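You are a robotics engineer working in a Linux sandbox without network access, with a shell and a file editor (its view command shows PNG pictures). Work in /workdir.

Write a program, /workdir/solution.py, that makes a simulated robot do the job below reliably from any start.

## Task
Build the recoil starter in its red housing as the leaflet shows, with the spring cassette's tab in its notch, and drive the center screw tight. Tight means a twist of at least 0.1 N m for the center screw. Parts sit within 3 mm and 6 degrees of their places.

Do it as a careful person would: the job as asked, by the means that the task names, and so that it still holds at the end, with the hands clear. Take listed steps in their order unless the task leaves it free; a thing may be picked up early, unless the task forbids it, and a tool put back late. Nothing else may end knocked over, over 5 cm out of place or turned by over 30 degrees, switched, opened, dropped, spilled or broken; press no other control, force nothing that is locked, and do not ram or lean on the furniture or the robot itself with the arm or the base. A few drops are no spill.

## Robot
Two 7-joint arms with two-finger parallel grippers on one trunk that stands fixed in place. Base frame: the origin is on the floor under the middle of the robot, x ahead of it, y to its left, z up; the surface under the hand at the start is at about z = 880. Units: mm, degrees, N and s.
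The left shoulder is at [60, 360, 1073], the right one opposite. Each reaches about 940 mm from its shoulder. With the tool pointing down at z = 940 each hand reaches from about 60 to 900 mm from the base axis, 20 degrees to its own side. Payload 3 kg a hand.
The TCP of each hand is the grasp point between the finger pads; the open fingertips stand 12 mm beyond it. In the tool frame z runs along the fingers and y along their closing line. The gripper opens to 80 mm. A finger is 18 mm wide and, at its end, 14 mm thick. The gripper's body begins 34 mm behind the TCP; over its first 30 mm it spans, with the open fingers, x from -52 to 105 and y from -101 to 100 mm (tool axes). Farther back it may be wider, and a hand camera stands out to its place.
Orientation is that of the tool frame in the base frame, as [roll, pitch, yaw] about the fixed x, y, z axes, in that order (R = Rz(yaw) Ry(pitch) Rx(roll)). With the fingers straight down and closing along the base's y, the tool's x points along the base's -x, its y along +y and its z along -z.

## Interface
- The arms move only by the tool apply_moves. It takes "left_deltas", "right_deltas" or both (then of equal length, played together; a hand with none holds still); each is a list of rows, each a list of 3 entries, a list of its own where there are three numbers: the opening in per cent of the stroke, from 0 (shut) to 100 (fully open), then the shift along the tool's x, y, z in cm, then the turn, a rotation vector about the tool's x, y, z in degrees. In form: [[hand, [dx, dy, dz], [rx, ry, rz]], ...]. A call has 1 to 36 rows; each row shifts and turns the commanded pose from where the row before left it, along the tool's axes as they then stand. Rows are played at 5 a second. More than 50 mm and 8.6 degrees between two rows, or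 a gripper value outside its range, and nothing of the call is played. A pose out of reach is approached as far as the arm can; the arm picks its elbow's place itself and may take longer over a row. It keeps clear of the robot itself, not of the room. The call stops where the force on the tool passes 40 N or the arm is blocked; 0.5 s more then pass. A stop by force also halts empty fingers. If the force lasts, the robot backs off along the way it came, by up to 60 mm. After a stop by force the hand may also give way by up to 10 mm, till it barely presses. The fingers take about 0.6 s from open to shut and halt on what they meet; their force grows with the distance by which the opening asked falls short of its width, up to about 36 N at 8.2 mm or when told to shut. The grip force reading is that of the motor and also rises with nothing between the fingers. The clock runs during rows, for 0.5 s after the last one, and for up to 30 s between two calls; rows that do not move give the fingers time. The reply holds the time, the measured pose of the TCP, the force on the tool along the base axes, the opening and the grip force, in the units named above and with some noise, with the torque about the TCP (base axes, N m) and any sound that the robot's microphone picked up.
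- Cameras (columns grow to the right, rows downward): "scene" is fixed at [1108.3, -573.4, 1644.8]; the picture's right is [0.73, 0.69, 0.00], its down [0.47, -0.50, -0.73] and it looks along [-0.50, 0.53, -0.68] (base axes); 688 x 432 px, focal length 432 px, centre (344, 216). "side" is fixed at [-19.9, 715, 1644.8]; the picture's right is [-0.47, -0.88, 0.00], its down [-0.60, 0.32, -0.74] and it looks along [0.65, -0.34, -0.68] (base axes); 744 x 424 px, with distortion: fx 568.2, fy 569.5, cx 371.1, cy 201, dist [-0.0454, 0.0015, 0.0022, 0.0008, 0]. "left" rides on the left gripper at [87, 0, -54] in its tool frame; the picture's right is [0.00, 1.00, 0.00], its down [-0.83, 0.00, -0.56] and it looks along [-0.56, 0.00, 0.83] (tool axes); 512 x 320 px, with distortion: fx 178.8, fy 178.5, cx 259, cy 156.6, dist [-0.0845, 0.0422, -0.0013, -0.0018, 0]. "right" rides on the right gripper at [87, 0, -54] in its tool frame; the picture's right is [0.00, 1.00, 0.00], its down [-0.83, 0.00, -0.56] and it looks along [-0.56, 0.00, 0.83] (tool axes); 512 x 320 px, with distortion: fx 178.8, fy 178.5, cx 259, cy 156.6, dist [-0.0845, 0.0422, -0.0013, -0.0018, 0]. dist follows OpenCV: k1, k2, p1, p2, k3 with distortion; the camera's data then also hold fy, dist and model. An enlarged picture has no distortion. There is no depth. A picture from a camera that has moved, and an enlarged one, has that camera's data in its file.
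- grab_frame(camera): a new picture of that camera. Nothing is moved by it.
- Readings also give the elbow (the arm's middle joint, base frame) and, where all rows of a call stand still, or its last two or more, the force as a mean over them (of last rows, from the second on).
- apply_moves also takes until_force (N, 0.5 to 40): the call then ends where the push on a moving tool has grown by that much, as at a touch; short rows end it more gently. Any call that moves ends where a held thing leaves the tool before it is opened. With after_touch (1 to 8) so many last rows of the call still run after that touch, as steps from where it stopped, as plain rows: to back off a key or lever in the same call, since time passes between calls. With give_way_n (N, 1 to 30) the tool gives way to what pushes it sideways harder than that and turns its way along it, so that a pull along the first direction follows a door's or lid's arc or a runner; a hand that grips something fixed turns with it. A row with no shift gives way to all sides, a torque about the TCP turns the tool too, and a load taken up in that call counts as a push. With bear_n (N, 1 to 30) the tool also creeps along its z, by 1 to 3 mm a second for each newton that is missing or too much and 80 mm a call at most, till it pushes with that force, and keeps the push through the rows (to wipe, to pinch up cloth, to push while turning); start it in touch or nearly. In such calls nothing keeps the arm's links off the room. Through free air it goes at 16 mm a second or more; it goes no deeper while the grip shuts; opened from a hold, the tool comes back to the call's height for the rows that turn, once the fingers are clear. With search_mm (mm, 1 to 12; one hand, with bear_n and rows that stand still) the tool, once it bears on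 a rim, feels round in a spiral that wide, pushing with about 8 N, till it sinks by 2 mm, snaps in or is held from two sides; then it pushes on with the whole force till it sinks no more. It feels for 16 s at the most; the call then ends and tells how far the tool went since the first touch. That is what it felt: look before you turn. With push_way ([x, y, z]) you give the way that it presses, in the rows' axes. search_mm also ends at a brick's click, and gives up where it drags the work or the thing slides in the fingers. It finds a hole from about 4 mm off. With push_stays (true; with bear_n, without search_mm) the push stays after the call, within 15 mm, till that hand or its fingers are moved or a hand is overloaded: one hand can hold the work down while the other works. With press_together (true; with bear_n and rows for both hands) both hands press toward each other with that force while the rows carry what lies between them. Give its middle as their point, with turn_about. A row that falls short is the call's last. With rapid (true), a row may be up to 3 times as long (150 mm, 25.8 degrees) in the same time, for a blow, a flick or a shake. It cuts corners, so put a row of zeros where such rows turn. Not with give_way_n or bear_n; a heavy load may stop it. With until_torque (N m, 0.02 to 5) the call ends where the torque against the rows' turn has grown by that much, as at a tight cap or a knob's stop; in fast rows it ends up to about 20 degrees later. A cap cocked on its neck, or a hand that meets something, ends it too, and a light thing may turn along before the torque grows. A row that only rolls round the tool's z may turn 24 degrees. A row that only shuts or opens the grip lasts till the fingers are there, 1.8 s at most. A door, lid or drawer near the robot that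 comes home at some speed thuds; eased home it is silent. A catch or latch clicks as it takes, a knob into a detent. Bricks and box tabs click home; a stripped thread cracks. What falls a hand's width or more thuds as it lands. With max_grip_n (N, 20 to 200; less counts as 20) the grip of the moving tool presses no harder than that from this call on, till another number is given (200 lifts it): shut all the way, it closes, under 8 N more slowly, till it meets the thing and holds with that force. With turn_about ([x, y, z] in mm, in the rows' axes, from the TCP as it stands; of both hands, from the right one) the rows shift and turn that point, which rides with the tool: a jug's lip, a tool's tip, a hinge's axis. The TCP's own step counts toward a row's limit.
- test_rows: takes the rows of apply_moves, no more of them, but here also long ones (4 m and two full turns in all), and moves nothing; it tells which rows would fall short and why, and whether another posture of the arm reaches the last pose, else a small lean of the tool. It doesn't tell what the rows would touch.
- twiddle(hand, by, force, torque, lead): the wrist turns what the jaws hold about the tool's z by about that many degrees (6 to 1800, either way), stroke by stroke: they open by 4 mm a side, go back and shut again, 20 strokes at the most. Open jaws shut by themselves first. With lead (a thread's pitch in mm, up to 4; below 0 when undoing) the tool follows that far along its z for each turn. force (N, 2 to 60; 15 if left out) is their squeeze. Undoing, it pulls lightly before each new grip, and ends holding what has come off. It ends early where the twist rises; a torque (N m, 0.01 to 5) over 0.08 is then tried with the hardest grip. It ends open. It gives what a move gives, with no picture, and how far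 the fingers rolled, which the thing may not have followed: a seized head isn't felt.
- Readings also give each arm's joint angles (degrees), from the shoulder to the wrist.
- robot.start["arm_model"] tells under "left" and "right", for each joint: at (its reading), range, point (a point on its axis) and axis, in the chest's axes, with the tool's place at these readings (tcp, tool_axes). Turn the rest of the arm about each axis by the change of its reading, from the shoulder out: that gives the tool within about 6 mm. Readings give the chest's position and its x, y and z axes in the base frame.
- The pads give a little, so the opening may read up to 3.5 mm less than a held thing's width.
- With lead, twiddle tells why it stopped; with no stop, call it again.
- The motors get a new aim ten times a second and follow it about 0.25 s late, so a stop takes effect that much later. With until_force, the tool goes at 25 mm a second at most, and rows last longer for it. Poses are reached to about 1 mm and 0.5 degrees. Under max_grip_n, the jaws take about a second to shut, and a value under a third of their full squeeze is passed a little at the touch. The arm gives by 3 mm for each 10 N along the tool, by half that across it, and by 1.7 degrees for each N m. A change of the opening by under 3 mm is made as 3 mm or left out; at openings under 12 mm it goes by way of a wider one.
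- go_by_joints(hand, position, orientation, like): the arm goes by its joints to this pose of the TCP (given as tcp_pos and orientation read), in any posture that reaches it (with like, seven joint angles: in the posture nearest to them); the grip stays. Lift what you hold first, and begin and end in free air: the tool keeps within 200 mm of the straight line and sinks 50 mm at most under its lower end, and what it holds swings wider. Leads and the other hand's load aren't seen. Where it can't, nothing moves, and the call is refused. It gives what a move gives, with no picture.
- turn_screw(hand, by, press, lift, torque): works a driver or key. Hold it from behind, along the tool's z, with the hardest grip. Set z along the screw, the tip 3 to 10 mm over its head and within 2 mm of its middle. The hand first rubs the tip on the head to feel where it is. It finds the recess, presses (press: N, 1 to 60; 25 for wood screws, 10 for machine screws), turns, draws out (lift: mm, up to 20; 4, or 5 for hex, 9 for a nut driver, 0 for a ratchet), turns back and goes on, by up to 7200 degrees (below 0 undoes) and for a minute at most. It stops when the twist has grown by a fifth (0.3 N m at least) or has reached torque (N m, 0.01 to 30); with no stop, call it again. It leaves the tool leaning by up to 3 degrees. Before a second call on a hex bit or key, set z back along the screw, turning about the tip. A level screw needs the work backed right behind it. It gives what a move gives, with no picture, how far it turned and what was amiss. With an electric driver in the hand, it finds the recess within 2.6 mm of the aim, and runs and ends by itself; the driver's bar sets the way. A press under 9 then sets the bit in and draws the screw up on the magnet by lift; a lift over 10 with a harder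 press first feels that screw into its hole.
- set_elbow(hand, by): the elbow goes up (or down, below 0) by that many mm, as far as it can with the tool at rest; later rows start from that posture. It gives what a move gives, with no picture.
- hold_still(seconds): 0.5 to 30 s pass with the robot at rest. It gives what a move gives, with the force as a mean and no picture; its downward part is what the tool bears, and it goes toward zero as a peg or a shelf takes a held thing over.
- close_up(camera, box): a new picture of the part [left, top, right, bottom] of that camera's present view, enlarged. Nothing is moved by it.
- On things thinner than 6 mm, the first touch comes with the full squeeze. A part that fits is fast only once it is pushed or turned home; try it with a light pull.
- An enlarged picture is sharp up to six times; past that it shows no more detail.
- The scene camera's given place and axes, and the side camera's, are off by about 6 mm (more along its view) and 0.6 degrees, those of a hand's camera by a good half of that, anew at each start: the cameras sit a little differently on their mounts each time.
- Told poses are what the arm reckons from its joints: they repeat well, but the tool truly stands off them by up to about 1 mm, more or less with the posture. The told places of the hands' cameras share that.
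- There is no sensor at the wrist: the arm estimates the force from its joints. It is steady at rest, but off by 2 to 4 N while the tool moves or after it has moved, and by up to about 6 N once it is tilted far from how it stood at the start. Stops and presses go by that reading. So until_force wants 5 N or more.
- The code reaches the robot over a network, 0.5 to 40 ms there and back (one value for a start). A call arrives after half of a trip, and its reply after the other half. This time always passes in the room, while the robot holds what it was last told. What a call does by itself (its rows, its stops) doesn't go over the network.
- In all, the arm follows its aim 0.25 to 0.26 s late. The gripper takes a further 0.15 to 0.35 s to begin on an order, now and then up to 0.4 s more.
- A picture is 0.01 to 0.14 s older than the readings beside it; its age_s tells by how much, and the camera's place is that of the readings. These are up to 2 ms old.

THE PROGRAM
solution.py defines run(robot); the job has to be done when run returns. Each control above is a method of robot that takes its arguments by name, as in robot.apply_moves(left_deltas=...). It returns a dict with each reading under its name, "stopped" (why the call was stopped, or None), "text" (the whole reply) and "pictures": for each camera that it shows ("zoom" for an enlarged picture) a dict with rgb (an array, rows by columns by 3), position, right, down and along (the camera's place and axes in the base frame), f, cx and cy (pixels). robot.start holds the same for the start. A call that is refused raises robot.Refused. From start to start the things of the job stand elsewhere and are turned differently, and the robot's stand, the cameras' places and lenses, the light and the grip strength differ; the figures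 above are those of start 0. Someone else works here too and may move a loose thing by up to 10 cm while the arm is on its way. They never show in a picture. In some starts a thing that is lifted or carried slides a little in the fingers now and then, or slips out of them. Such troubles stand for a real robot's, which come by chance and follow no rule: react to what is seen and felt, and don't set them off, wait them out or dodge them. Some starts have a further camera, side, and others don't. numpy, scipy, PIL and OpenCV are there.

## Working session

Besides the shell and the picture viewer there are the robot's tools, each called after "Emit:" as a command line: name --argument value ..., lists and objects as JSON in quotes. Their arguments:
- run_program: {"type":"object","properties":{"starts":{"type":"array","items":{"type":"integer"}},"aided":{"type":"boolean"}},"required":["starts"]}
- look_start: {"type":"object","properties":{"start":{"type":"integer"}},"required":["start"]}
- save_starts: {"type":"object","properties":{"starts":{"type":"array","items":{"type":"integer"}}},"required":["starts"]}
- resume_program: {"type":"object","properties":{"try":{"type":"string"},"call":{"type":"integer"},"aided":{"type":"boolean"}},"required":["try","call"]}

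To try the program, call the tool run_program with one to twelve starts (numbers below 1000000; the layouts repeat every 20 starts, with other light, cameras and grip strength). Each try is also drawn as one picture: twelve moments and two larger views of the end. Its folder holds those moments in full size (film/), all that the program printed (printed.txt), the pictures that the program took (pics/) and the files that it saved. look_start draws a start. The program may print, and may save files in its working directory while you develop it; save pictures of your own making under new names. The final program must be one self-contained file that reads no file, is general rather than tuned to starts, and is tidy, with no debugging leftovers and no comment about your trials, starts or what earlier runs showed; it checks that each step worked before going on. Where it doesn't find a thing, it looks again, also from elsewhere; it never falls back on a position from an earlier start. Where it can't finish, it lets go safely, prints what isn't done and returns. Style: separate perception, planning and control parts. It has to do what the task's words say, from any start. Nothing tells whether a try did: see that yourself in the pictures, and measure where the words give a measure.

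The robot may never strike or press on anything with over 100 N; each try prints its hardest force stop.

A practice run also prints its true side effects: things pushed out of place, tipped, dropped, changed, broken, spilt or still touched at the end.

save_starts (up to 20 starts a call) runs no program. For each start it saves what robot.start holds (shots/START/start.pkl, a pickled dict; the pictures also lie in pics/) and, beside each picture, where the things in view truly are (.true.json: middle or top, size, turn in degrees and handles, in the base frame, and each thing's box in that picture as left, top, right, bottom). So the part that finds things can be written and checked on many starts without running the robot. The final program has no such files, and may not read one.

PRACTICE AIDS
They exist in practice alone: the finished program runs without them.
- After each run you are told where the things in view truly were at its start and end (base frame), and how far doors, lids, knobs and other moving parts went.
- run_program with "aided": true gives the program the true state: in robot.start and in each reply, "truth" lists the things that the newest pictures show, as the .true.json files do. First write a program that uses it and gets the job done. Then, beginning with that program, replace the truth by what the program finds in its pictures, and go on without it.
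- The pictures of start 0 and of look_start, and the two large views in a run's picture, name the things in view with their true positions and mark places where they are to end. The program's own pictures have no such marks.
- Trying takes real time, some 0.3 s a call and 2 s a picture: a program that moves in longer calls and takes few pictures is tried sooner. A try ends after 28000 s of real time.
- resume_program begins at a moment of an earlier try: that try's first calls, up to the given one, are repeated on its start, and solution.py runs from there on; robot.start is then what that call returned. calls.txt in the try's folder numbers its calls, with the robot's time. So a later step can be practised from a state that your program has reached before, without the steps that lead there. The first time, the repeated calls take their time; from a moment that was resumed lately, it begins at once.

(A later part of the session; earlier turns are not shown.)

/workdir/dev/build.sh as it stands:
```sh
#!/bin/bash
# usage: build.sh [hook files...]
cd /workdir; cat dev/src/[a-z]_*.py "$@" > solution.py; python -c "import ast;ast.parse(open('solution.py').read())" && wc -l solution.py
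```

```bash
cd /workdir; sed -n 1,430p dev/src/e_control.py
```

```text
# ---------------------------------------------------------------------------
# Control: the arms, and the steps of the job
# ---------------------------------------------------------------------------

ATTEMPTS = 6
LIKELY = 0.3     # a wide view's likeness that is worth a closer look
CERTAIN = 0.5    # the support at which a fitted pose is believed
DISTINCT = 0.66  # the support that no look-alike reaches; a small part, which has many, needs it
FAINT = 0.35     # below this support, a thing is not where it was expected
ASIDES = (-55, 55)
PECKS = np.vstack([np.zeros(3), 0.7 * heading(np.array([0, 120, 240])), 1.3 * heading(np.array([60, 180, 300]))])


class Setback(Exception):
    """Something went wrong that another attempt may mend."""


class Unfinished(Exception):
    """The job cannot go on."""


class Body:
    """The robot, with the newest of each of its readings."""

    def __init__(self, robot):
        self.robot, self.readings = robot, dict(robot.start)

    def call(self, control, **arguments):
        try:
            reply = getattr(self.robot, control)(**arguments)
        except self.robot.Refused as refusal:
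            raise Setback(f'{control} was refused: {refusal}') from refusal
        self.readings.update(reply)
        return reply


@dataclass
class Hold:
    """What a hand holds: its pose in the tool frame, the opening on it, and where it came from."""
    item: Item
    frame: np.ndarray
    opening: float
    source: np.ndarray


class Arm:
    """One arm with its gripper and its camera."""

    def __init__(self, body, side):
        self.body, self.side = body, side
        self.lens = body.robot.start['pictures'][side]
        self.told_mount = inverse(self.pose) @ camera_pose(self.lens)
        self.mount, self.white = self.told_mount, None
        self.aim, self.gap, self.hold = self.pose, self.opening, None

    def reading(self, name):
        return self.body.readings[f'{self.side}_{name}']

    @property
    def pose(self):
        turn = Rotation.from_euler('xyz', self.reading('orientation'), degrees=True)
        return pose(self.reading('tcp_pos'), turn.as_rotvec(degrees=True))

    @property
    def opening(self):
        return self.reading('opening')

    def row(self, shift=(0, 0, 0), turn=(0, 0, 0)):
        return [float(min(100, 100 * self.gap / FULL_OPENING)), [float(v) / 10 for v in shift], [float(v) for v in turn]]

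    def play(self, rows, **options):
        """Plays rows and tells why they stopped, if they did; a lost load is a setback."""
        reply = self.body.call('apply_moves', **{f'{self.side}_deltas': rows}, **options)
        stopped = reply['stopped']
        if stopped or 'bear_n' in options or 'out of reach' in reply['text'] or difference(self.aim, self.pose)[0] > 4:
            self.aim = self.pose
        if self.hold and (self.opening < self.hold.opening - 4 or 'left the tool' in (stopped or '')):
            item, self.hold = self.hold.item, None
            item.pose = None
            item.whereabouts = origin(self.pose)
            raise Setback(f'the {item.part.name} slipped out of the fingers')
        return stopped

    def move(self, *tools, step=40.0, swing=8.0, **options):
        """Goes through these tool poses in straight lines; the step and the swing are per row."""
        legs = []
        for start, end in zip((self.aim, *tools), tools):
            shift, turn = origin(end) - origin(start), turn_of(inverse(start) @ end)
            count = int(max(length(shift) / step, length(turn) / swing)) + 1
            legs += [shifted(start @ pose(turn=turn * share), shift * share) for share in np.arange(1, count + 1) / count]
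        for first in range(0, len(legs), 36):
            chunk = legs[first:first + 36]
            steps = [inverse(start) @ end for start, end in zip([self.aim, *chunk], chunk)]
            self.aim = chunk[-1]
            stopped = self.play([self.row(origin(change), turn_of(change)) for change in steps], **options)
            if stopped:
                return stopped
        return None

    def shift(self, offset, **options):
        return self.move(shifted(self.aim, offset), **options)

    def rise(self, height):
        """Goes straight up by this much, however hard the tool was pushed down before."""
        tool = shifted(self.pose, height * UP)
        for _ in range(3):
            if origin(self.pose)[2] < origin(tool)[2] - 4:
                self.move(tool, step=2)

    def settle(self, tool, point=FINGERTIP * UP):
        """Goes to a pose and works off the error at one point of the tool.

        Each correction comes with a small rise, which frees the joints' friction.
        """
        if self.move(tool, step=5, until_force=15):
            self.shift(5 * UP)
            raise Setback(f'the {self.side} hand met something')
        for _ in range(5):
            miss, turn = point_in(tool, point) - point_in(self.pose, point), turn_of(tool @ inverse(self.pose))
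            if length(miss[:2]) < 0.25 and abs(miss[2]) < 0.6 and length(turn) < 0.6:
                break
            better = shifted(turned(self.aim, 0.7 * turn * (length(turn) > 0.3), point_in(self.aim, point)), 0.7 * miss)
            self.move(shifted(better, 3 * UP), better)
        if difference(self.pose, tool)[0] > 3:
            raise Setback(f'the {self.side} hand did not get to its place')
        self.aim = tool

    def grip(self, gap):
        """Opens or shuts the fingers and waits till they stand still."""
        self.gap = gap
        for _ in range(4):
            before = self.opening
            self.play([self.row()] * 3)
            if abs(self.opening - before) < 0.3 or abs(self.opening - gap) < 1:
                break

    def pause(self):
        """Stands still for a moment, and so notices a lost load."""
        self.play([self.row()])

    def release(self, gap):
        self.hold = None
        self.grip(gap)

    def twiddle(self, turns, lead):
        """Turns what stands between the fingers; tells whether it became too hard."""
        reply = self.body.call('twiddle', hand=self.side, by=float(360 * turns), lead=lead, force=15)
        self.aim, self.gap = self.pose, self.opening
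        return 'too hard' in reply['text']

    @property
    def torque(self):
        """The twist on the hand about the vertical."""
        return self.reading('moment')[2]

    def picture(self, point, radius):
        """An enlarged picture of what is round a point."""
        local = point_in(inverse(self.pose @ self.mount), point)
        flat = np.clip(local[:2] / max(local[2], 20), -1.3, 1.3)
        k1, k2 = self.lens.get('dist', (0, 0))[:2]
        centre = [self.lens['cx'], self.lens['cy']] + self.lens['f'] * flat * (1 + k1 * flat @ flat + k2 * (flat @ flat) ** 2)
        size = np.array(self.lens['rgb'].shape[1::-1])
        half = size / 2 * np.clip(2 * radius * self.lens['f'] * np.hypot(1, flat[1]) / max(local[2], 20) / size[1], 1 / 6, 1)
        centre = np.clip(centre, half, size - half)
        box = [int(round(value)) for value in (*(centre - half), *(centre + half))]
        return self.body.call('close_up', camera=self.side, box=box)['pictures']['zoom']

    @property
    def fingers(self):
        """The fingers, as things that block a view."""
        return [(finger_shape(self.opening), self.pose @ FINGER_AXES)]

    def view(self, point, radius):
        picture = self.picture(point, radius)
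        return View(picture, camera_pose(picture) @ inverse(self.told_mount) @ self.mount, self.white, self.fingers)

    def calibrate(self):
        """Learns from the fingers how the camera sits; tells whether they showed well."""
        pictures, openings = [], []
        for gap, sides in ((76, (-44, 44)), (18, (0,))):
            self.grip(gap)
            pictures += [self.picture(point_in(self.pose, (0, side, 2)), 16.5) for side in sides]
            openings += [self.opening] * len(sides)
        self.mount, self.white, support = calibrate(pictures, openings, self.told_mount)
        self.gap = FULL_OPENING
        return support > CERTAIN


class Crew:
    """Both arms, on routes over the kit and out of each other's way."""

    def __init__(self, robot):
        self.body, self.bench = Body(robot), Bench()
        self.planner = Planner(robot.start, self.bench)
        self.arms = {side: Arm(self.body, side) for side in self.planner.reach}

    def reach(self, arm):
        return self.planner.reach[arm.side]

    def other(self, arm):
        return next(other for other in self.arms.values() if other is not arm)

    def nearer(self, point):
        return self.arms[self.planner.nearer_arm(point)]

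    def travel(self, arm, tool, alone=True):
        """Rises, crosses over to a tool pose and sinks to it."""
        if alone:
            self.park(self.other(arm))
        load = placed(arm.hold.frame, arm.hold.item.part.shape.hull) if arm.hold else np.zeros((0, 3))
        route = self.reach(arm).route(arm.aim, tool, self.bench.top + 10, load)
        pace = {'step': 25, 'swing': 5} if arm.hold else {}
        for leg, options in ((route[:1], {'step': 15}), (route[1:-1], pace), (route[-1:], {'step': 10})):
            if difference(arm.aim, leg[-1])[0] + difference(arm.aim, leg[-1])[1] > 1.5 and arm.move(*leg, **options):
                arm.shift(30 * UP, step=5)
                raise Setback(f'the {arm.side} hand met something on its way')

    def park(self, arm):
        place = self.planner.parking(arm.side)
        if difference(arm.aim, place)[0] > 30:
            self.travel(arm, place, alone=False)


class Scout:
    """Moves the cameras about, and keeps the bench's poses up to date."""

    def __init__(self, crew):
        self.crew, self.bench, self.planner = crew, crew.bench, crew.planner

    def calibrate(self):
        for arm in self.crew.arms.values():
            for yaw, lean in ((0, -30), (40, -10), (-40, -10)):
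                self.crew.travel(arm, pointing_down(origin(self.planner.parking(arm.side)), yaw, lean), alone=False)
                if arm.calibrate():
                    break

    def views(self, arm, point, radii, height=CLEAR_HEIGHT + FINGERTIP, asides=ASIDES):
        """Views of a point, of each radius, from each side."""
        views = []
        for aside in np.subtract(asides, self.planner.beyond(point, SIDE_ROOM - np.ptp(asides) / 2)):
            self.crew.travel(arm, self.crew.reach(arm).viewpoint(point, self.bench.level + height, aside))
            views += [arm.view(point, radius) for radius in radii]
        return views

    def overview(self, spot):
        return self.views(self.crew.nearer(spot), spot, [130], LOOKOUT_HEIGHT, [0])[0]

    def examine(self, item, frame):
        """Has a close look at what seems to be the item in this pose; returns the fit if it is."""
        part, middle = item.part, point_in(frame, item.part.shape.middle)
        views = self.views(self.crew.nearer(middle), middle, [min(part.shape.radius + 15, 115)])
        found = identify(part, views, frame, self.bench.besides(item))
        if part is HOUSING:
            found.pose = oriented_housing(views, found.pose)
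        return found if found.support > (DISTINCT if part.small else CERTAIN) else None

    def pick_out(self, item, views):
        """Examines what looks most like the item in these wide views; tells whether it was found."""
        guesses = [pair for view in views for pair in guess(item.part, view, self.bench.level, self.bench.besides(item))
                   if pair[1] > LIKELY and self.planner.in_reach(origin(pair[0]))]
        fits = []
        for frame, _ in sorted(guesses, key=lambda pair: -pair[1])[:6]:
            fits += filter(None, [self.examine(item, frame)])
            if any(found.support > DISTINCT for found in fits):
                break
        item.pose = max(fits, key=lambda found: found.support).pose if fits else None
        return bool(fits)

    def search(self, item, spots):
        """Looks over these spots until the item is found."""
        item.pose = None
        if not any(self.pick_out(item, [self.overview(spot)]) for spot in spots):
            raise Unfinished(f'the {item.part.name} is nowhere to be seen')

    def locate(self, item):
        """Finds the item where it was last seen, or else round about."""
        if item.pose is not None:
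            item.whereabouts = item.middle
            found = self.examine(item, item.pose)
            if found:
                item.pose = found.pose
                return
        self.search(item, self.planner.lookouts(origin(self.bench.housing.pose) if item.whereabouts is None else item.whereabouts))

    def survey(self):
        """Finds the housing, and then what lies beside it, from large to small."""
        picture = self.crew.body.robot.start['pictures']['scene']
        hints = guess(HOUSING, View(picture, camera_pose(picture), np.full(3, 200)), TABLE_HEIGHT, [])
        spots = [origin(frame) for frame, _ in hints if self.planner.in_reach(origin(frame))]
        self.search(self.bench.housing, spots[:2] + self.planner.lookouts(self.planner.straight_ahead))
        views = [self.overview(origin(self.bench.housing.pose) + side * 200 * Y) for side in (1, -1)]
        for item in sorted(self.bench.items[1:], key=lambda item: -item.part.shape.radius):
            self.pick_out(item, views)
        self.bench.share_out_pawls()

    def refit_base(self, item, views, frame):
        """Measures what the item sits on or is to sit on, with the item in this pose."""
        base, others = item.base, [*self.bench.besides(item.base, item), (item.part.shape, frame)]
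        found = track(base.part.shape, views, levelled(base.pose), others, (1.5, 1.5, 0.3, 1.5 * bool(base.part.period)))
        if found.support > FAINT:
            self.bench.update_assembly(base, found.pose)

    def inspect(self, item):
        """Measures an item that was put on its seat, and what it sits on; tells whether it showed there."""
        part, housing, views = item.part, self.bench.housing, []
        for aside in ASIDES:
            pair = self.views(self.crew.nearer(item.middle), item.middle, (part.shape.radius + 10, 88), asides=[aside])
            align(pair, HOUSING.shape, housing.pose, self.bench.besides(housing))
            views += pair
        if item.base is not housing:
            self.refit_base(item, views, item.pose)
        others = self.bench.besides(item)
        found = track(part.at_rest(item.pose), views, item.pose, others, (1.5, 2, 2, 3 * bool(part.period)))
        found = respun(part, views, found, others)
        item.pose = found.pose
        return found.support > CERTAIN

    def measure_held(self, arm, views, slack):
        item = arm.hold.item
        found = track(item.part.shape, views, arm.pose @ arm.hold.frame, self.bench.besides(item), slack)
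        if found.support > FAINT:
            arm.hold.frame = inverse(arm.pose) @ found.pose

    def measure_fit(self, arm):
        """With an item held over its seat, measures both."""
        item = arm.hold.item
        frame = arm.pose @ arm.hold.frame
        views = [arm.view(origin(frame), max(item.part.shape.radius + 8, 22)),
                 arm.view(item.base.middle * [1, 1, 0] + origin(item.goal(frame)) * UP, min(item.base.part.shape.radius + 5, 85))]
        self.measure_held(arm, views, (1.2, 1, 2, 2 * (item.part.period > 0)))
        self.refit_base(item, views, arm.pose @ arm.hold.frame)

    def measure_bit(self, arm):
        """With the other hand's camera, measures the held driver's tip against the screw's head."""
        helper, plate, screw = self.crew.other(arm), self.bench.plate, self.bench.screw
        frame, views = arm.pose @ arm.hold.frame, []
        for tool in self.planner.side_views(helper.side, screw.middle):
            self.crew.travel(helper, tool, alone=False)
            views.append(helper.view(origin(frame) + 8 * UP, 38))
            align(views[-1:], PLATE.shape, plate.pose, [(SCREW.standing, screw.pose)])
            align(views[-1:], SCREW.standing, screw.pose, [], 0.3)
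        bit = track(DRIVER.shape, views, frame, [], (4, 2, 1.5, 0))
        if bit.support < FAINT:
            raise Setback('the bit does not show over the screw')
        pads = point_in(frame, DRIVING_JAW.point)
        frame = turned(frame, swing(origin(frame) - pads, origin(bit.pose) - pads), pads)
        arm.hold.frame = inverse(arm.pose) @ moved_to(frame, origin(bit.pose))


class Builder:
    """The steps of the job."""

    def __init__(self, robot):
        self.crew = Crew(robot)
        self.bench, self.planner, self.scout = self.crew.bench, self.crew.planner, Scout(self.crew)
        self.driver_home = None

    def steps(self):
        """What is to be done, in order: its name and the method that does it."""
        return [('find the kit', self.find_kit),
                *((f'fit the {item.part.name}', partial(self.fit, item)) for item in self.bench.steps),
                ('run the screw in', self.run_in),
                ('drive the screw tight', self.tighten),
                ('put the screwdriver back', self.put_driver_back)]

    def persist(self, step):
        for _ in range(ATTEMPTS):
            try:
                return step()
            except Setback as setback:
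                print(f'Trying again: {setback}.')
                self.let_go()
        raise Unfinished('too many attempts went wrong')

    def let_go(self):
        """Puts back whatever a hand still holds."""
        for arm in self.crew.arms.values():
            if arm.hold:
                with suppress(Setback):
                    self.set_down(arm, arm.hold.source)

    def withdraw(self):
        self.let_go()
        for arm in self.crew.arms.values():
            with suppress(Setback):
                self.crew.park(arm)

    def find_kit(self):
        self.scout.calibrate()
        self.scout.survey()

    def close_on(self, arm, item, frame, plan, away, others):
        """From a short way off: a last look at the item, then the fingers go round it and shut.

        Returns the item's pose as seen.
        """
        part = item.part
        views = [arm.view(point_in(frame, part.shape.middle), min(part.shape.radius + 10, 100))]
        seen = track(part.at_rest(frame), views, frame, others, (1.2, 0.7, 0.5, 2 * (part.period > 0)))
        if seen.support < FAINT or difference(seen.pose, frame)[0] > 4:
            raise Setback(f'the {part.name} is no longer where it was')
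        tool = seen.pose @ plan.grasp
        item.refused.append(tool)
        arm.settle(shifted(tool, 14 * away))
        stopped = arm.move(tool, step=2, until_force=8)
        if not stopped or difference(arm.pose, tool)[0] < 3:
            if stopped:
                arm.shift(away)
            arm.grip(0)
            if -plan.shrink < arm.opening - plan.width < 2:
                item.refused.clear()
                return seen.pose
            arm.grip(plan.width + SPARE)
        arm.shift(15 * away, step=4)
        raise Setback(f'the fingers did not get a hold on the {part.name}')

    def take(self, item, plan):
        """Picks the item up as planned; returns the arm."""
        arm = self.crew.arms[plan.side]
        arm.gap, away = plan.width + SPARE, way_out(item.pose @ plan.grasp)
        self.crew.travel(arm, shifted(item.pose @ plan.grasp, APPROACH * away))
        frame = self.close_on(arm, item, item.pose, plan, away, self.bench.besides(item))
        arm.hold = Hold(item, inverse(arm.pose) @ frame, arm.opening, frame)
        item.pose, item.seated = None, False
        arm.shift(16 * UP, step=4)
        return arm

    def pass_on(self, giver, plan):
```

```bash
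cd /workdir; sed -n '431,$p' dev/src/e_control.py
```

```text
        """Holds the item out for the other hand, which takes it over; returns that arm."""
        hold, taker, onward = giver.hold, self.crew.other(giver), plan.onward
        shape = hold.item.part.shape
        self.crew.travel(giver, plan.goal @ inverse(hold.frame))
        self.scout.measure_held(giver, [giver.view(point_in(plan.goal, shape.middle), shape.radius + 10)], (1.2, 1.2, 3, 3))
        frame = giver.pose @ hold.frame
        tool, taker.gap = frame @ onward.grasp, onward.width + SPARE
        self.crew.travel(taker, tool @ pose(-STAND_OFF * UP), alone=False)
        try:
            taker.move(tool @ pose(-APPROACH * UP), step=12)
            giver.pause()
            frame = self.close_on(taker, hold.item, frame, onward, -axis(tool), giver.fingers)
        except Setback:
            taker.move(tool @ pose(-STAND_OFF * UP), step=12)
            raise
        upright = moved_to(onward.goal, origin(hold.source))
        upright = shifted(upright, (lowest(shape, hold.source) - lowest(shape, upright)) * UP)
        taker.hold = Hold(hold.item, inverse(taker.pose) @ frame, taker.opening, upright)
        giver.release(plan.width + SPARE)
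        giver.move(giver.aim @ pose(-20 * UP), step=4)
        giver.move(giver.aim @ pose(-STAND_OFF * UP), step=15)
        return taker

    def release(self, arm):
        """Opens a little and rises off the item."""
        item = arm.hold.item
        item.pose, item.refused = arm.pose @ arm.hold.frame, []
        arm.release(arm.hold.opening + 7)
        arm.shift(15 * UP, step=4)

    def set_down(self, arm, frame):
        tool = frame @ inverse(arm.hold.frame)
        self.crew.travel(arm, shifted(tool, 18 * UP))
        arm.settle(shifted(tool, 14 * UP))
        arm.move(shifted(tool, -4 * UP), step=2, until_force=6)
        self.release(arm)

    def make_room(self, item):
        """Lays the item out in the open or, where the fingers cannot get round it, pushes it clear."""
        plan = len(item.refused) < 2 and self.planner.removal(item)
        if plan:
            self.set_down(self.take(item, plan), plan.goal)
            return
        plan = self.planner.nudge(item)
        if plan is None:
            raise Unfinished(f'the {item.part.name} cannot be taken as it lies')
        arm, start = self.crew.arms[plan.side], item.pose @ plan.grasp
        arm.gap = plan.width
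        self.crew.travel(arm, shifted(start, APPROACH * UP))
        arm.settle(shifted(start, 14 * UP))
        if arm.move(start, step=2, until_force=8):
            arm.shift(UP)
        arm.move(plan.goal @ plan.grasp, step=3, until_force=10)
        arm.shift(15 * UP, step=4)
        item.pose, item.whereabouts, item.refused = None, origin(plan.goal), []

    def insert(self, arm, goal):
        """Lines the held item up over its seat and pushes it home."""
        item = arm.hold.item
        self.crew.travel(arm, shifted(goal @ inverse(arm.hold.frame), (item.part.entry + 7) * UP))
        for peck in PECKS:
            self.scout.measure_fit(arm)
            goal = item.goal(arm.pose @ arm.hold.frame)
            tool = shifted(goal @ inverse(arm.hold.frame), peck)
            arm.settle(shifted(tool, (item.part.entry + 3) * UP), origin(arm.hold.frame))
            arm.move(shifted(tool, -3.5 * UP), step=1.5, until_force=8)
            proud = origin(arm.pose @ arm.hold.frame)[2] - origin(goal)[2]
            if proud < min(0.55 * item.part.entry, 4.5):
                arm.move(shifted(item.goal(goal, exact=True) @ inverse(arm.hold.frame), max(proud, 0) * UP), step=1)
                return
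            arm.move(shifted(tool, (item.part.entry + 7) * UP), step=4)
        raise Setback(f'the {item.part.name} does not go in')

    def fit(self, item):
        """Brings one part to its seat and checks that it sits there."""
        self.scout.locate(item)
        plan = self.planner.delivery(item)
        if plan is None or (plan.onward and len(item.refused) > 1):
            self.make_room(item)
            raise Setback(f'the {item.part.name} had to be moved first')
        arm = self.take(item, plan)
        if plan.onward:
            arm, plan = self.pass_on(arm, plan), plan.onward
        self.insert(arm, plan.goal)
        self.release(arm)
        item.seated = True
        item.seated = self.scout.inspect(item) and item.sits()
        if not item.seated:
            raise Setback(f'the {item.part.name} does not sit in its place')

    def run_in(self):
        """Turns the screw down with the fingers."""
        arm = self.crew.nearer(self.bench.screw.middle)
        for _ in range(8):
            arm.gap = SCREW.jaws[0].width + SPARE
            self.crew.travel(arm, shifted(self.planner.over_screw(arm.side), 14 * UP))
            self.scout.refit_base(self.bench.screw, [arm.view(self.bench.plate.middle, 32)], self.bench.screw.pose)
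            left, tool = self.bench.thread_left, self.planner.over_screw(arm.side)
            arm.settle(shifted(tool, 7 * UP))
            arm.move(tool, step=2, until_force=8)
            hard = arm.twiddle(min(left / PITCH + 0.7, 2.7), PITCH)
            arm.shift(12 * UP, step=4)
            self.bench.screw.pose = shifted(self.bench.screw.pose, -min(left, 2.7 * PITCH) * UP)
            if not self.scout.inspect(self.bench.screw):
                raise Setback('the screw does not show in its hole')
            if self.bench.thread_left < (1.0 if hard else 0.3):
                return
        raise Unfinished('the screw does not run in')

    def tighten(self):
        driver = self.bench.driver
        self.scout.locate(driver)
        if self.driver_home is not None:
            self.put_driver_back()
        plan = self.planner.driving()
        if plan is None:
            raise Unfinished('the screwdriver cannot be taken as it lies')
        arm = self.take(driver, plan)
        self.driver_home = arm.hold.source
        for _ in range(8):
            self.stand_on_screw(arm, plan.goal)
            if self.stroke(arm):
                self.crew.park(self.crew.other(arm))
                return
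        raise Setback('the screw does not get tight')

    def stand_on_screw(self, arm, goal):
        """Sets the held driver upright, with its tip on the middle of the screw's head."""
        self.crew.travel(arm, shifted(goal @ inverse(arm.hold.frame), 14 * UP), alone=False)
        for _ in range(4):
            self.scout.measure_bit(arm)
            miss = origin(goal) - origin(arm.pose @ arm.hold.frame)
            arm.settle(shifted(goal @ inverse(arm.hold.frame), 5 * UP), origin(arm.hold.frame))
            if length(miss[:2]) < 1.2:
                break
        arm.shift(-12 * UP, step=1, until_force=6)

    def stroke(self, arm):
        """Turns the driver on under a light push and lifts it off; tells whether the screw was tight."""
        tip, down = origin(arm.hold.frame).tolist(), (-UP @ arm.pose[:3, :3]).tolist()

        def turn(angle):
            rows = [arm.row(turn=np.multiply(down, angle / 4))] * 4 + [arm.row()] * 2
            arm.play(rows, turn_about=tip, bear_n=10, push_way=down)
            return arm.torque

        idle = loaded = turn(0)
        for _ in range(round(STROKE / 6)):
            loaded = turn(6)
            if loaded > idle + 2.2 * TIGHT:
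                break
        turn(-6)
        arm.rise(15)
        return loaded - arm.torque > TIGHT

    def put_driver_back(self):
        driver, home = self.bench.driver, self.driver_home
        for _ in range(3):
            for arm in self.crew.arms.values():
                if arm.hold:
                    self.set_down(arm, home)
            self.scout.locate(driver)
            if length(driver.middle - point_in(home, DRIVER.shape.middle)) < 15 and angle_between(axis(driver.pose), axis(home)) < 10:
                return
            plan = self.planner.laying(driver, home)
            if plan is None:
                raise Unfinished('the screwdriver cannot be taken as it lies')
            self.set_down(self.take(driver, plan), plan.goal)
        raise Unfinished('the screwdriver does not stay in its place')


def run(robot):
    builder = Builder(robot)
    steps = builder.steps()
    try:
        while steps:
            builder.persist(steps[0][1])
            del steps[0]
        print('The starter is built and its screw is tight.')
    except Unfinished as reason:
        print(f'Stopped: {reason}. Not done: {", ".join(name for name, _ in steps)}.')
    finally:
        builder.withdraw()
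```

```bash
cd /workdir; ls; ls tries 2>/dev/null | tail -30; cat dev/hooks.py; cat dev/brief.sh; cat dev/mkdrop.sh; cat dev/lib.py
```

```text
dev
mont.py
pics
runs
shots
solution.py
start0


# ---- dev hooks ----
import pickle, time, traceback
np.set_printoptions(suppress=True, linewidth=190, precision=1)
LOG = []; EVENTS = []; _STATE = {'t': 0, 'n': 0}
def _v(T): return None if T is None else np.r_[origin(T), turn_of(T)].round(1).tolist()
def note(*a):
    line = f"[{_STATE['n']} {_STATE['t']:.0f}s] " + ' '.join(str(x) for x in a); EVENTS.append(line)
def _wrap(owner, name, after):
    old = getattr(owner, name) if isinstance(owner, type) else owner[name]
    def new(*a, **k):
        t0 = time.process_time()
        r = old(*a, **k); after(r, time.process_time() - t0, *a, **k); return r
    if isinstance(owner, type): setattr(owner, name, new)
    else: owner[name] = new
def _call(r, dt, body, control, **k):
    _STATE['t'] = r.get('time_s', _STATE['t']); _STATE['n'] += 1
    extra = [l[:130] for l in r['text'].split('\n') if not l.startswith(('left_', 'right_', 'chest', 'time_s', 'left joints', 'right joints'))]
    if extra and control != 'close_up': note('   !', control, extra)
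    if control == 'close_up': _STATE['truth'] = [t for t in r.get('truth', []) if 'size' in t]
_wrap(Body, 'call', _call)
def _view(v, dt, arm, point, radius):
    import sys
    f = sys._getframe(2); tags = []
    while f and len(tags) < 8:
        if f.f_code.co_name not in ('new', '<listcomp>', 'views'): tags.append(f.f_code.co_name)
        f = f.f_back
    v.index = len(LOG)
    LOG.append(dict(jpg=cv2.imencode('.png', v.rgb.astype(np.uint8))[1], f=v.focal, centre=v.centre, camera=v.camera, white=v.white, tool=v.blinds[0][1] @ inverse(FINGER_AXES), opening=arm.opening,
                    side=arm.side, tags=tags, truth=_STATE.get('truth'), n=_STATE['n'], point=point, held=arm.hold and (arm.hold.item.part.name, arm.hold.frame)))
_wrap(Arm, 'view', _view)
_NAMES = {id(s): p.name + k for p in (HOUSING, CASSETTE, REEL, COLLAR, PAWL, PLATE, SCREW, DRIVER) for s, k in ((p.shape, ''), (p.standing, '*')) if s}
FITS = []
def _fitnote(kind):
    def after(r, dt, what, views, frame, others, *a, **k):
        import sys
        if kind == 'refine' and sys._getframe(2).f_code.co_name in ('track', 'identify', 'respun'): return
        name = what.name if isinstance(what, Part) else _NAMES[id(what)]
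        FITS.append(dict(kind=kind, name=name, views=[v.index for v in views], frame=frame, others=[(_NAMES.get(id(s)), f) for s, f in others], args=a, pose=r.pose, support=r.support, caller=sys._getframe(2).f_code.co_name))
        note(f'  #{len(FITS) - 1}', kind, name, sys._getframe(2).f_code.co_name, f'sup {r.support:.2f}', _v(r.pose), 'd', np.r_[origin(r.pose) - origin(frame), turn_of(r.pose @ inverse(frame))], f'{dt:.1f}s')
    return after
for _k in ('identify', 'track', 'refine'): _wrap(globals(), _k, _fitnote(_k))
_wrap(globals(), 'guess', lambda r, dt, part, view, *a: note('  guess', part.name, getattr(view, 'index', 'scene'), [(origin(f).round().tolist(), round(float(tilt_of(f))), round(float(s), 2)) for f, s in r[:3]], f'{dt:.1f}s'))
_wrap(globals(), 'calibrate', lambda r, dt, *a: note('calibrate', f'sup {r[2]:.2f}', r[1], _v(inverse(a[2]) @ r[0]), f'{dt:.1f}s'))
_wrap(Arm, 'settle', lambda r, dt, arm, tool, point=FINGERTIP * UP: note('    settled', point_in(arm.pose, point) - point_in(tool, point), turn_of(arm.pose @ inverse(tool))))
_wrap(Arm, 'grip', lambda r, dt, arm, gap: gap == 0 and note('    grip', arm.opening))
_wrap(Arm, 'play', lambda r, dt, arm, rows, **k: 'bear_n' in k and note('    torque', arm.torque, 'yaw', azimuth(axis(arm.pose)).round(), 'tip', origin(arm.pose @ arm.hold.frame)))
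_wrap(Builder, 'stroke', lambda r, dt, b, arm: note('STROKE', r, arm.torque, origin(arm.pose @ arm.hold.frame)))
_wrap(Builder, 'insert', lambda r, dt, b, arm, goal: note('INSERTED', arm.hold.item.part.name, origin(arm.pose @ arm.hold.frame) - origin(arm.hold.item.goal(arm.pose @ arm.hold.frame)), arm.reading('force')))
_wrap(Item, 'sits', lambda r, dt, item: item.base and note('SITS', item.part.name, r, _v(inverse(item.goal(item.pose)) @ item.pose)))
_print = print
def print(*a): note('PRINT', *a); _print(f"[{_STATE['n']} {_STATE['t']:.0f}s]", *a)
_run = run
def run(robot):
    try: _run(robot)
    except Exception: note(traceback.format_exc()); _print(traceback.format_exc()[-900:])
    finally:
        pickle.dump(dict(views=LOG, fits=FITS), open('log.pkl', 'wb')); open('events.txt', 'w').write('\n'.join(EVENTS) + '\n')
def _tr(pl, item, r):
    if r is None: return None
    s = (r.side, r.width, _v(r.grasp), 'cost', round(float(r.cost), 1), 'goal', _v(r.goal), 'twist', pl.reach[r.side].twist(r.goal @ r.grasp).round())
    return s + (('ONWARD', _tr(pl, item, r.onward)) if r.onward else ())
for _k in ('delivery', 'laying', 'nudge', 'removal'): _wrap(Planner, _k, lambda r, dt, pl, item, *a, _k=_k: note(_k.upper(), item.part.name, _tr(pl, item, r), f'{dt:.1f}s'))
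_wrap(Builder, 'pass_on', lambda r, dt, *a: note('PASSED', r.side, r.opening))
_wrap(Builder, 'take', lambda r, dt, b, item, plan: note('TAKEN', item.part.name, r.side, np.round(r.reading('joint angles')), 'tilt', tilt_of(r.hold.source).round()))
_print0 = print
def print(*a):
    if 'on purpose' in str(a): note('PRINT', *a)
    else: _print0(*a)
#!/bin/bash
# usage: brief.sh RUN : events after each drop, in short
awk '/DROPPED|PRINT/{f=1} f' /workdir/runs/$1/events.txt | grep -E "DROPPED|PRINT|PASSED|DELIVERY|LAYING|NUDGE|REMOVAL|DONE|Traceback|Error|SITS.*False|STROKE${3:+|$3}" | grep -v "on purpose" | sed -E "s/np.float64//g; s/'starter pawl', //g; s/\[[-0-9., ]{25,}\]//g; s/ +/ /g; s/Trying again: //; s/ , / /g; s/'goal', ,? ?'twist', //g; s/'//g; s/^\[([0-9]+) [0-9]+s\]/\1/; s/spring |rope |friction |center //g" | cut -c1-${2:-150}
#!/bin/bash
# usage: mkdrop.sh "{'rope reel':3}" reel
cd /workdir; sed "s/{DROPS}/$1/; s/{LAST}/'$2'/" dev/drops.py > /tmp/x.py; dev/build.sh dev/hooks.py /tmp/x.py
import sys, os, pickle, glob
os.chdir('/workdir'); sys.path.insert(0,'/workdir/dev')
for _f in sorted(glob.glob('dev/src/[a-z]_*.py')): exec(compile(open(_f).read(),_f,'exec'))
from ds import RUNS, log, sheet
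np.set_printoptions(suppress=True, linewidth=190, precision=2)
_a=np.degrees(np.arcsin(.5628)); _r=np.radians(_a)
MOUNT=np.eye(4); MOUNT[:3,3]=[86.6,0,-53.6]; MOUNT[:3,:3]=np.array([[0,1,0],[-np.cos(_r),0,-np.sin(_r)],[-np.sin(_r),0,np.cos(_r)]]).T
def draw(view, items, others=(), k=1., gain=1.):
    im=cv2.resize(np.clip(view.rgb*gain,0,255).astype(np.uint8),None,fx=k,fy=k,interpolation=cv2.INTER_CUBIC)
    for shape,frame in items:
        p,_=visible_contours(shape,frame,view,others)
        for u in view.pixels(placed(frame,p)): cv2.circle(im,tuple(int(a) for a in np.clip((u*k-.5)*16,-1e5,1e5)),14,(0,255,0),-1,cv2.LINE_AA,4)
    return im
def vec(T): return np.r_[origin(T),turn_of(T)]
def calib(L,h):
    E=[e for e in L if e['tag']=='finger' and e['hand']==h]
    S=[(finger_shape(e['last'][h+'_opening']),View(e['pic'],MOUNT)) for e in E]
    g=np.arange(-10,10.1,1); F=pose(np.array(list(itertools.product(g,g,g))))@FINGER_AXES
    sc=sum(likeness(s,F,v,1,None,2) for s,v in S)/3; T=F[sc.argmax()]
    f=fit(S,T,[5,5,5,.35,.35,.35],pivot=point_in(inverse(T),origin(MOUNT)),reaches=(1,.6,.4,.3,.3))
    mount=FINGER_AXES@inverse(f.pose)@MOUNT
    s,v=S[2]; p=np.array([[sg*(9+11.8),z,8.74] for sg in(-1,1) for z in range(-3,8)])
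    white=np.median(v.lookup(cv2.GaussianBlur(v.rgb,(0,0),2),v.pixels(placed(f.pose,p))),0)+8
    return mount,white
def tool_of(e): return camera_pose(e['pic'])@inverse(MOUNT)
def mkview(e,cal):
    h=e['hand']; T=tool_of(e); v=View(e['pic'],T@cal[h][0],cal[h][1],[(finger_shape(e['last'][h+'_opening']),T@FINGER_AXES)]); v.tool=T; v.e=e; return v
def rect(v,c,z,half,n=600,gain=1):
    g=np.linspace(-half,half,n); Yy,Xx=np.meshgrid(g,g)
    uv=v.pixels(np.stack([c[0]-Xx,c[1]-Yy,0*Xx+z],-1)).astype(np.float32)-.5
    return np.clip(cv2.remap(v.rgb,uv,None,cv2.INTER_CUBIC)*gain,0,255).astype(np.uint8)
SHAPES={p.name+k:s for p in (HOUSING,CASSETTE,REEL,COLLAR,PAWL,PLATE,SCREW,DRIVER) for s,k in ((p.shape,''),(p.standing,'*')) if s}
PARTS={p.name:p for p in (HOUSING,CASSETTE,REEL,COLLAR,PAWL,PLATE,SCREW,DRIVER)}
class Run:
    def __init__(s,name):
        s.name=name; d=pickle.load(open(f'runs/{name}/log.pkl','rb')); s.views,s.fits=d['views'],d['fits']
    def view(s,i):
        e=s.views[i]; v=View(dict(rgb=cv2.imdecode(e['jpg'],1),f=e['f'],cx=e['centre'][0],cy=e['centre'][1]),e['camera'],e['white'],[(finger_shape(e['opening']),e['tool']@FINGER_AXES)]); v.e=e; v.index=i; return v
    def args(s,k):
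        f=s.fits[k]; return (PARTS if f['kind']=='identify' else SHAPES)[f['name']],[s.view(i) for i in f['views']],f['frame'],[(SHAPES[n],T) for n,T in f['others'] if n]
    def show(s,k,T=None,gain=1.3):
        f=s.fits[k]; what,V,_,O=s.args(k); T=f['pose'] if T is None else T
        return [draw(v,[(what.at_rest(T) if isinstance(what,Part) else what,T)],O,gain=gain) for v in V]
def truth(e,name): return [(t['centre'],t['yaw'],t['tilt']) for t in e['truth'] or [] if name in t['name']]
```

```bash
cd /workdir; ls runs | tail -40 | tr '\n' ' '; echo; grep -l "out of reach" runs/0{18,19,20,21,22,23,24,25,26,27}*/events.txt; grep -h "out of reach" runs/0{18,19,20,21,22,23,24,25,26,27}*/events.txt | cut -c1-260 | head -40; cat dev/drops.py; cat dev/ev.sh
```

```text
014_start5 014_start6 014_start7 014_start8 014_start9 015_start0 015_start2 016_start0 017_start11 017_start12 018_start13 018_start14 018_start15 018_start16 018_start17 018_start18 019_start20 019_start21 020_start22 020_start23 021_start22 021_start23 021_start24 021_start25 022_start23 022_start25 022_start26 022_start27 023_start26 024_start26 025_start26 026_start100 026_start101 026_start102 026_start103 027_start100 027_start102 027_start103 027_start104 028_start100 
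runs/022_start26/events.txt
runs/027_start100/events.txt
[659 1167s]    ! apply_moves ["right hand out of reach, approached as far as the arm can: row 1 (row 1: the arm would meet the robot's body; short by 0.0 mm and "]
[162 240s]    ! apply_moves ['right hand out of reach, approached as far as the arm can: row 1 (row 1: joint 4 at its end (1 is at the shoulder); short by 15.0 ']
[163 240s]    ! apply_moves ['right hand out of reach, approached as far as the arm can: row 1 (row 1: joint 4 at its end (1 is at the shoulder); short by 8.0 m']
[164 242s]    ! apply_moves ['left hand out of reach, approached as far as the arm can: row 5 (row 5: the arm would meet the other arm; short by 17.0 mm and 1.0']
[165 243s]    ! apply_moves ['left hand out of reach, approached as far as the arm can: row 1 (row 1: the arm would meet the other arm; short by 10.0 mm and 1.0']
[167 244s]    ! apply_moves ['left hand out of reach, approached as far as the arm can: row 1 (row 1: the arm would meet the other arm; short by 21.0 mm and 5.0']
[168 245s]    ! apply_moves ['left hand out of reach, approached as far as the arm can: row 1 (row 1: the arm would meet the other arm; short by 10.0 mm and 2.0']
[172 250s]    ! apply_moves ['left hand out of reach, approached as far as the arm can: row 5 (row 5: the arm would meet the other arm; short by 10.0 mm and 1.0', 'stops so far: 1, the hardest at 54 N', 'stopped in row 5 (left hand): the force on the tool pass
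[178 260s]    ! apply_moves ['left hand out of reach, approached as far as the arm can: row 1 (row 1: the arm would meet the other arm; short by 18.0 mm and 1.0', 'stops so far: 3, the hardest at 54 N']
[179 260s]    ! apply_moves ['left hand out of reach, approached as far as the arm can: row 1 (row 1: the arm would meet the other arm; short by 9.0 mm and 1.0 ', 'stops so far: 3, the hardest at 54 N']
[182 264s]    ! apply_moves ['left hand out of reach, approached as far as the arm can: row 6 (row 6: the arm would meet the other arm; short by 4.0 mm and 0.0 ', 'stops so far: 4, the hardest at 54 N']
[183 265s]    ! apply_moves ['left hand out of reach, approached as far as the arm can: row 1 (row 1: the arm would meet the other arm; short by 23.0 mm and 4.0', 'stops so far: 4, the hardest at 54 N']
[184 266s]    ! apply_moves ['left hand out of reach, approached as far as the arm can: row 1 (row 1: the arm would meet the other arm; short by 9.0 mm and 2.0 ', 'stops so far: 4, the hardest at 54 N']
[187 268s]    ! apply_moves ['left hand out of reach, approached as far as the arm can: row 3 (row 3: the arm would meet the other arm; short by 3.0 mm and 0.0 ', 'stops so far: 5, the hardest at 54 N']
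[188 269s]    ! apply_moves ['left hand out of reach, approached as far as the arm can: row 1 (row 1: the arm would meet the other arm; short by 24.0 mm and 5.0', 'stops so far: 5, the hardest at 54 N']
[189 270s]    ! apply_moves ['left hand out of reach, approached as far as the arm can: row 1 (row 1: the arm would meet the other arm; short by 10.0 mm and 2.0', 'stops so far: 5, the hardest at 54 N']
[193 274s]    ! apply_moves ['left hand out of reach, approached as far as the arm can: row 1 (row 1: the arm would meet the other arm; short by 6.0 mm and 1.0 ', 'stops so far: 6, the hardest at 54 N']
[194 275s]    ! apply_moves ['left hand out of reach, approached as far as the arm can: row 1 (row 1: the arm would meet the other arm; short by 10.0 mm and 2.0', 'stops so far: 6, the hardest at 54 N']
[204 286s]    ! apply_moves ['left hand out of reach, approached as far as the arm can: row 7 (row 7: the arm would meet the other arm; short by 30.0 mm and 2.0', 'stops so far: 7, the hardest at 58 N', 'stopped in row 7 (right hand): the force on the tool pas
[206 289s]    ! apply_moves ['left hand out of reach, approached as far as the arm can: row 2 (row 2: the arm would meet the other arm; short by 36.0 mm and 5.0', 'stops so far: 7, the hardest at 58 N']
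[207 290s]    ! apply_moves ['left hand out of reach, approached as far as the arm can: row 1 (row 1: the arm would meet the other arm; short by 9.0 mm and 1.0 ', 'stops so far: 7, the hardest at 58 N']
[210 294s]    ! apply_moves ['left hand out of reach, approached as far as the arm can: row 5 (row 5: the arm would meet the other arm; short by 5.0 mm and 0.0 ', 'stops so far: 8, the hardest at 58 N']
[211 294s]    ! apply_moves ['left hand out of reach, approached as far as the arm can: row 1 (row 1: the arm would meet the other arm; short by 19.0 mm and 5.0', 'stops so far: 8, the hardest at 58 N']
[212 295s]    ! apply_moves ['left hand out of reach, approached as far as the arm can: row 1 (row 1: the arm would meet the other arm; short by 10.0 mm and 3.0', 'stops so far: 8, the hardest at 58 N']
[218 302s]    ! apply_moves ['left hand out of reach, approached as far as the arm can: row 7 (row 7: the arm would meet the other arm; short by 7.0 mm and 1.0 ', 'stops so far: 9, the hardest at 58 N', 'stopped in row 8 (left hand): the force on the tool pass
[220 304s]    ! apply_moves ['left hand out of reach, approached as far as the arm can: row 1 (row 1: the arm would meet the other arm; short by 16.0 mm and 2.0', 'stops so far: 9, the hardest at 58 N']
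[221 305s]    ! apply_moves ['left hand out of reach, approached as far as the arm can: row 1 (row 1: the arm would meet the other arm; short by 9.0 mm and 1.0 ', 'stops so far: 9, the hardest at 58 N']
[231 317s]    ! apply_moves ['left hand out of reach, approached as far as the arm can: row 9 (row 9: the arm would meet the other arm; short by 11.0 mm and 1.0', 'stops so far: 10, the hardest at 58 N', 'stopped in row 10 (right hand): the force on the tool p
[233 320s]    ! apply_moves ['left hand out of reach, approached as far as the arm can: row 1 (row 1: the arm would meet the other arm; short by 11.0 mm and 2.0', 'stops so far: 10, the hardest at 58 N']
[234 321s]    ! apply_moves ['left hand out of reach, approached as far as the arm can: row 1 (row 1: the arm would meet the other arm; short by 10.0 mm and 2.0', 'stops so far: 10, the hardest at 58 N']
[236 322s]    ! apply_moves ['left hand out of reach, approached as far as the arm can: row 1 (row 1: the arm would meet the other arm; short by 30.0 mm and 6.0', 'stops so far: 10, the hardest at 58 N']
[237 323s]    ! apply_moves ['left hand out of reach, approached as far as the arm can: row 1 (row 1: the arm would meet the other arm; short by 9.0 mm and 2.0 ', 'stops so far: 10, the hardest at 58 N']
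[263 370s]    ! apply_moves ['left hand out of reach, approached as far as the arm can: row 1 (row 1: the arm would meet the other arm; short by 4.0 mm and 2.0 ', 'stops so far: 12, the hardest at 58 N']
[264 370s]    ! apply_moves ['left hand out of reach, approached as far as the arm can: row 1 (row 1: the arm would meet the other arm; short by 7.0 mm and 3.0 ', 'stops so far: 12, the hardest at 58 N']
[291 416s]    ! apply_moves ['right hand out of reach, approached as far as the arm can: row 1 (row 1: joint 4 at its end (1 is at the shoulder); short by 29.0 ', 'stops so far: 12, the hardest at 58 N']
[292 416s]    ! apply_moves ['right hand out of reach, approached as far as the arm can: row 1 (row 1: joint 4 at its end (1 is at the shoulder); short by 10.0 ', 'stops so far: 12, the hardest at 58 N']
[295 418s]    ! apply_moves ['right hand out of reach, approached as far as the arm can: row 1 (row 1: joint 4 at its end (1 is at the shoulder); short by 21.0 ', 'stops so far: 12, the hardest at 58 N']
[296 419s]    ! apply_moves ['right hand out of reach, approached as far as the arm can: row 1 (row 1: joint 4 at its end (1 is at the shoulder); short by 9.0 m', 'stops so far: 12, the hardest at 58 N']
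[298 423s]    ! apply_moves ['right hand out of reach, approached as far as the arm can: row 1 (row 1: joint 4 at its end (1 is at the shoulder); short by 16.0 ', 'stops so far: 12, the hardest at 58 N']
[299 423s]    ! apply_moves ['right hand out of reach, approached as far as the arm can: row 1 (row 1: joint 4 at its end (1 is at the shoulder); short by 9.0 m', 'stops so far: 12, the hardest at 58 N']

DROP = {DROPS}
LAST = {LAST}
ATTEMPTS = 25
_HOME = {}
_RNG = []
def _drop(b, arm, goal):
    item, rng = arm.hold.item, _RNG[0]
    DROP[item.part.name] -= 1
    src = _HOME.setdefault(id(item), arm.hold.source)
    share = rng.uniform(0.2, 1.0)
    shape = item.part.shape
    end = goal @ inverse(arm.hold.frame)
    route = b.crew.reach(arm).route(arm.aim, end, b.bench.top + 10, placed(arm.hold.frame, shape.hull))
    tool = route[int(share * (len(route) - 2))]
    want = point_in(src, shape.middle) * (1 - share) + point_in(goal, shape.middle) * share + rng.normal(size=3) * 6
    tool = shifted(tool, (want - point_in(tool @ arm.hold.frame, shape.middle)) * [1, 1, 0])
    tool = shifted(tool, (b.bench.top + 12 - lowest(shape, tool @ arm.hold.frame)) * UP)
    b.crew.travel(arm, b.crew.reach(arm).within(tool))
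    arm.release(arm.opening + 6)
    arm.shift(30 * UP)
    arm.gap = 0
    item.pose, item.whereabouts = None, origin(arm.pose)
    r = b.crew.body.call('close_up', camera='scene', box=[0, 0, 688, 432])
    note('DROPPED', item.part.name, [(t['centre'], t['yaw'], t['tilt']) for t in _STATE['truth'] if item.part.name.split()[-1] in t['name']])
    raise Setback('(dropped on purpose)')
def _patch(name):
    old = getattr(Builder, name)
    def new(b, arm, goal):
        if DROP.get(arm.hold.item.part.name): _drop(b, arm, goal)
        return old(b, arm, goal)
    setattr(Builder, name, new)
_patch('insert'); _patch('stand_on_screw')
def _run(robot):
    b = Builder(robot)
    _RNG.append(np.random.default_rng(int(robot.start['pictures']['scene']['rgb'].sum()) % 100000))
    try:
        for name, step in b.steps():
            b.persist(step)
            note('DONE', name)
            if LAST in name: break
        print('built')
    except Unfinished as e:
        print('STOPPED', e)
    finally:
        b.withdraw()
ev () 
{ 
    awk -F'[[ ]' -v a=$2 -v b=$3 '$2>=a && $2<=b' runs/$1/events.txt | sed -E 's/stopped in row ([0-9]+) \((left|right) hand\): the force on the tool changed.*/touch row \1/; s/ +/ /g' | cut -c1-170
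}
```

```bash
cd /workdir; . dev/ev.sh; ev 027_start100 150 164; echo; ev 027_start100 280 300; sed -n '160,165p;289,293p' runs/027_start100/calls.txt | cut -c1-300; cat runs/028_start100/printed.txt | cut -c1-400 | head -40
```

```text
[151 227s] settled [-0.3 -0.3 0.3] [-0. 0.1 0. ]
[154 231s] grip 54.7
[155 233s] TAKEN spring cassette right [ 27. 59. -0. 48. 2. 70. -32.] tilt 1.0
[160 238s] DROPPED spring cassette [([741.0, 80.0, 911.0], -81.0, 36)]
[160 238s] PRINT Trying again: (dropped on purpose).
[162 240s] ! apply_moves ['right hand out of reach, approached as far as the arm can: row 1 (row 1: joint 4 at its end (1 is at the shoulder); short by 15.0 ']
[163 240s] ! apply_moves ['right hand out of reach, approached as far as the arm can: row 1 (row 1: joint 4 at its end (1 is at the shoulder); short by 8.0 m']
[163 240s] PRINT Trying again: apply_moves was refused: row 1 steps farther than a row can; nothing moved.
[164 242s] ! apply_moves ['left hand out of reach, approached as far as the arm can: row 5 (row 5: the arm would meet the other arm; short by 17.0 mm and 1.0']

[280 396s] ! apply_moves ['stops so far: 12, the hardest at 58 N']
[280 396s] TAKEN spring cassette left [-17. 63. 63. 74. -56. 74. 115.] tilt 1.0
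[281 397s] ! apply_moves ['stops so far: 12, the hardest at 58 N']
[282 402s] ! apply_moves ['stops so far: 12, the hardest at 58 N']
[283 403s] ! apply_moves ['stops so far: 12, the hardest at 58 N']
[284 404s] ! apply_moves ['stops so far: 12, the hardest at 58 N']
[285 405s] ! apply_moves ['stops so far: 12, the hardest at 58 N']
[285 405s] settled [ 0. -0. 0.2] [0.1 0. 0. ]
[286 408s] ! apply_moves ['stops so far: 12, the hardest at 58 N', "touch row 10
[287 409s] ! apply_moves ['stops so far: 12, the hardest at 58 N']
[288 410s] ! apply_moves ['stops so far: 12, the hardest at 58 N']
[288 410s] PRINT Trying again: the spring cassette had to be moved first.
[289 412s] ! apply_moves ['stops so far: 12, the hardest at 58 N']
[290 415s] ! apply_moves ['stops so far: 12, the hardest at 58 N']
[291 416s] ! apply_moves ['right hand out of reach, approached as far as the arm can: row 1 (row 1: joint 4 at its end (1 is at the shoulder); short by 29.0 ', 'stops so 
[292 416s] ! apply_moves ['right hand out of reach, approached as far as the arm can: row 1 (row 1: joint 4 at its end (1 is at the shoulder); short by 10.0 ', 'stops so 
[294 418s] ! apply_moves ['stops so far: 12, the hardest at 58 N']
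[295 418s] ! apply_moves ['right hand out of reach, approached as far as the arm can: row 1 (row 1: joint 4 at its end (1 is at the shoulder); short by 21.0 ', 'stops so 
[296 419s] ! apply_moves ['right hand out of reach, approached as far as the arm can: row 1 (row 1: joint 4 at its end (1 is at the shoulder); short by 9.0 m', 'stops so 
[297 419s] #72 track spring cassette identify sup 0.87 [541.0, -4.7, 879.7, -0.2, -0.7, -85.1] d [-0.1 0. -0. -0.2 -0.1 0.2] 0.1s
[297 419s] #73 track spring cassette identify sup 0.82 [541.4, -5.0, 879.9, -0.2, -0.4, -85.3] d [ 0.2 -0.2 0.1 0. 0. -0. ] 0.1s
[297 419s] #74 identify spring cassette examine sup 0.84 [541.2, -4.8, 879.8, -0.2, -0.5, -85.3] d [-1.7 0.7 -0.1 -0.5 -0.3 -2.6] 1.6s
[297 419s] DELIVERY spring cassette ('right', 56, [0.0, 0.0, 17.5, 90.0, -155.9, -0.0], 'cost', 9.5, 'goal', [767.8, -19.4, 894.0, -0.1, 0.1, -0.1], 'twist', np.float64(-
[298 423s] ! apply_moves ['right hand out of reach, approached as far as the arm can: row 1 (row 1: joint 4 at its end (1 is at the shoulder); short by 16.0 ', 'stops so 
[299 423s] ! apply_moves ['right hand out of reach, approached as far as the arm can: row 1 (row 1: joint 4 at its end (1 is at the shoulder); short by 9.0 m', 'stops so 
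[300 423s] #75 track spring cassette close_on sup 0.80 [541.5, -4.9, 879.8, -0.1, -0.4, -85.1] d [ 0.3 -0.1 0. 0.1 -0. 0.2] 0.1s
160 237.5 s close_up
161 238.9 s apply_moves
162 239.7 s apply_moves
163 240.4 s apply_moves
164 242.0 s apply_moves
165 242.8 s apply_moves
289 411.6 s apply_moves
290 414.9 s apply_moves
291 415.6 s apply_moves
292 416.4 s apply_moves
293 416.4 s close_up
out [ 777.8 -306.  1210.5] margin -0.2 [  4.  46.   2.  28.  -2. 106.   5.] 3.1 None ['right hand out of reach, approached as far as the arm can: row 11 (row 11: the arm is stretched; short by 3.0 mm and 0.0 degrees)']
still [ 777.5 -306.1 1210.5] margin 0.0 [  4.  46.   2.  28.  -2. 106.   5.] 4.0 None []
back5 [ 772.2 -306.1 1210.1] margin 4.9 [  3.  40.   3.  39.  -2. 101.   5.] 4.8 None []
back30 [ 742.1 -305.4 1210.1] margin 31.0 [ 2. 27.  3. 60. -2. 93.  5.] 6.1 None []
back30 [ 712.4 -305.4 1210.2] margin 56.4 [ 2. 19.  3. 73. -1. 88.  5.] 7.2 None []
side [ 712.   -54.6 1210.8] margin -0.2 [ 23.  46.   7.  28.  -6. 106.  26.] 10.3 None ['right hand out of reach, approached as far as the arm can: row 13 (row 13: the arm is stretched; short by 9.0 mm and 0.0 degrees)']
back30 [ 681.9  -55.1 1210.1] margin 23.7 [21. 30.  8. 56. -4. 94. 28.] 11.4 None []
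```

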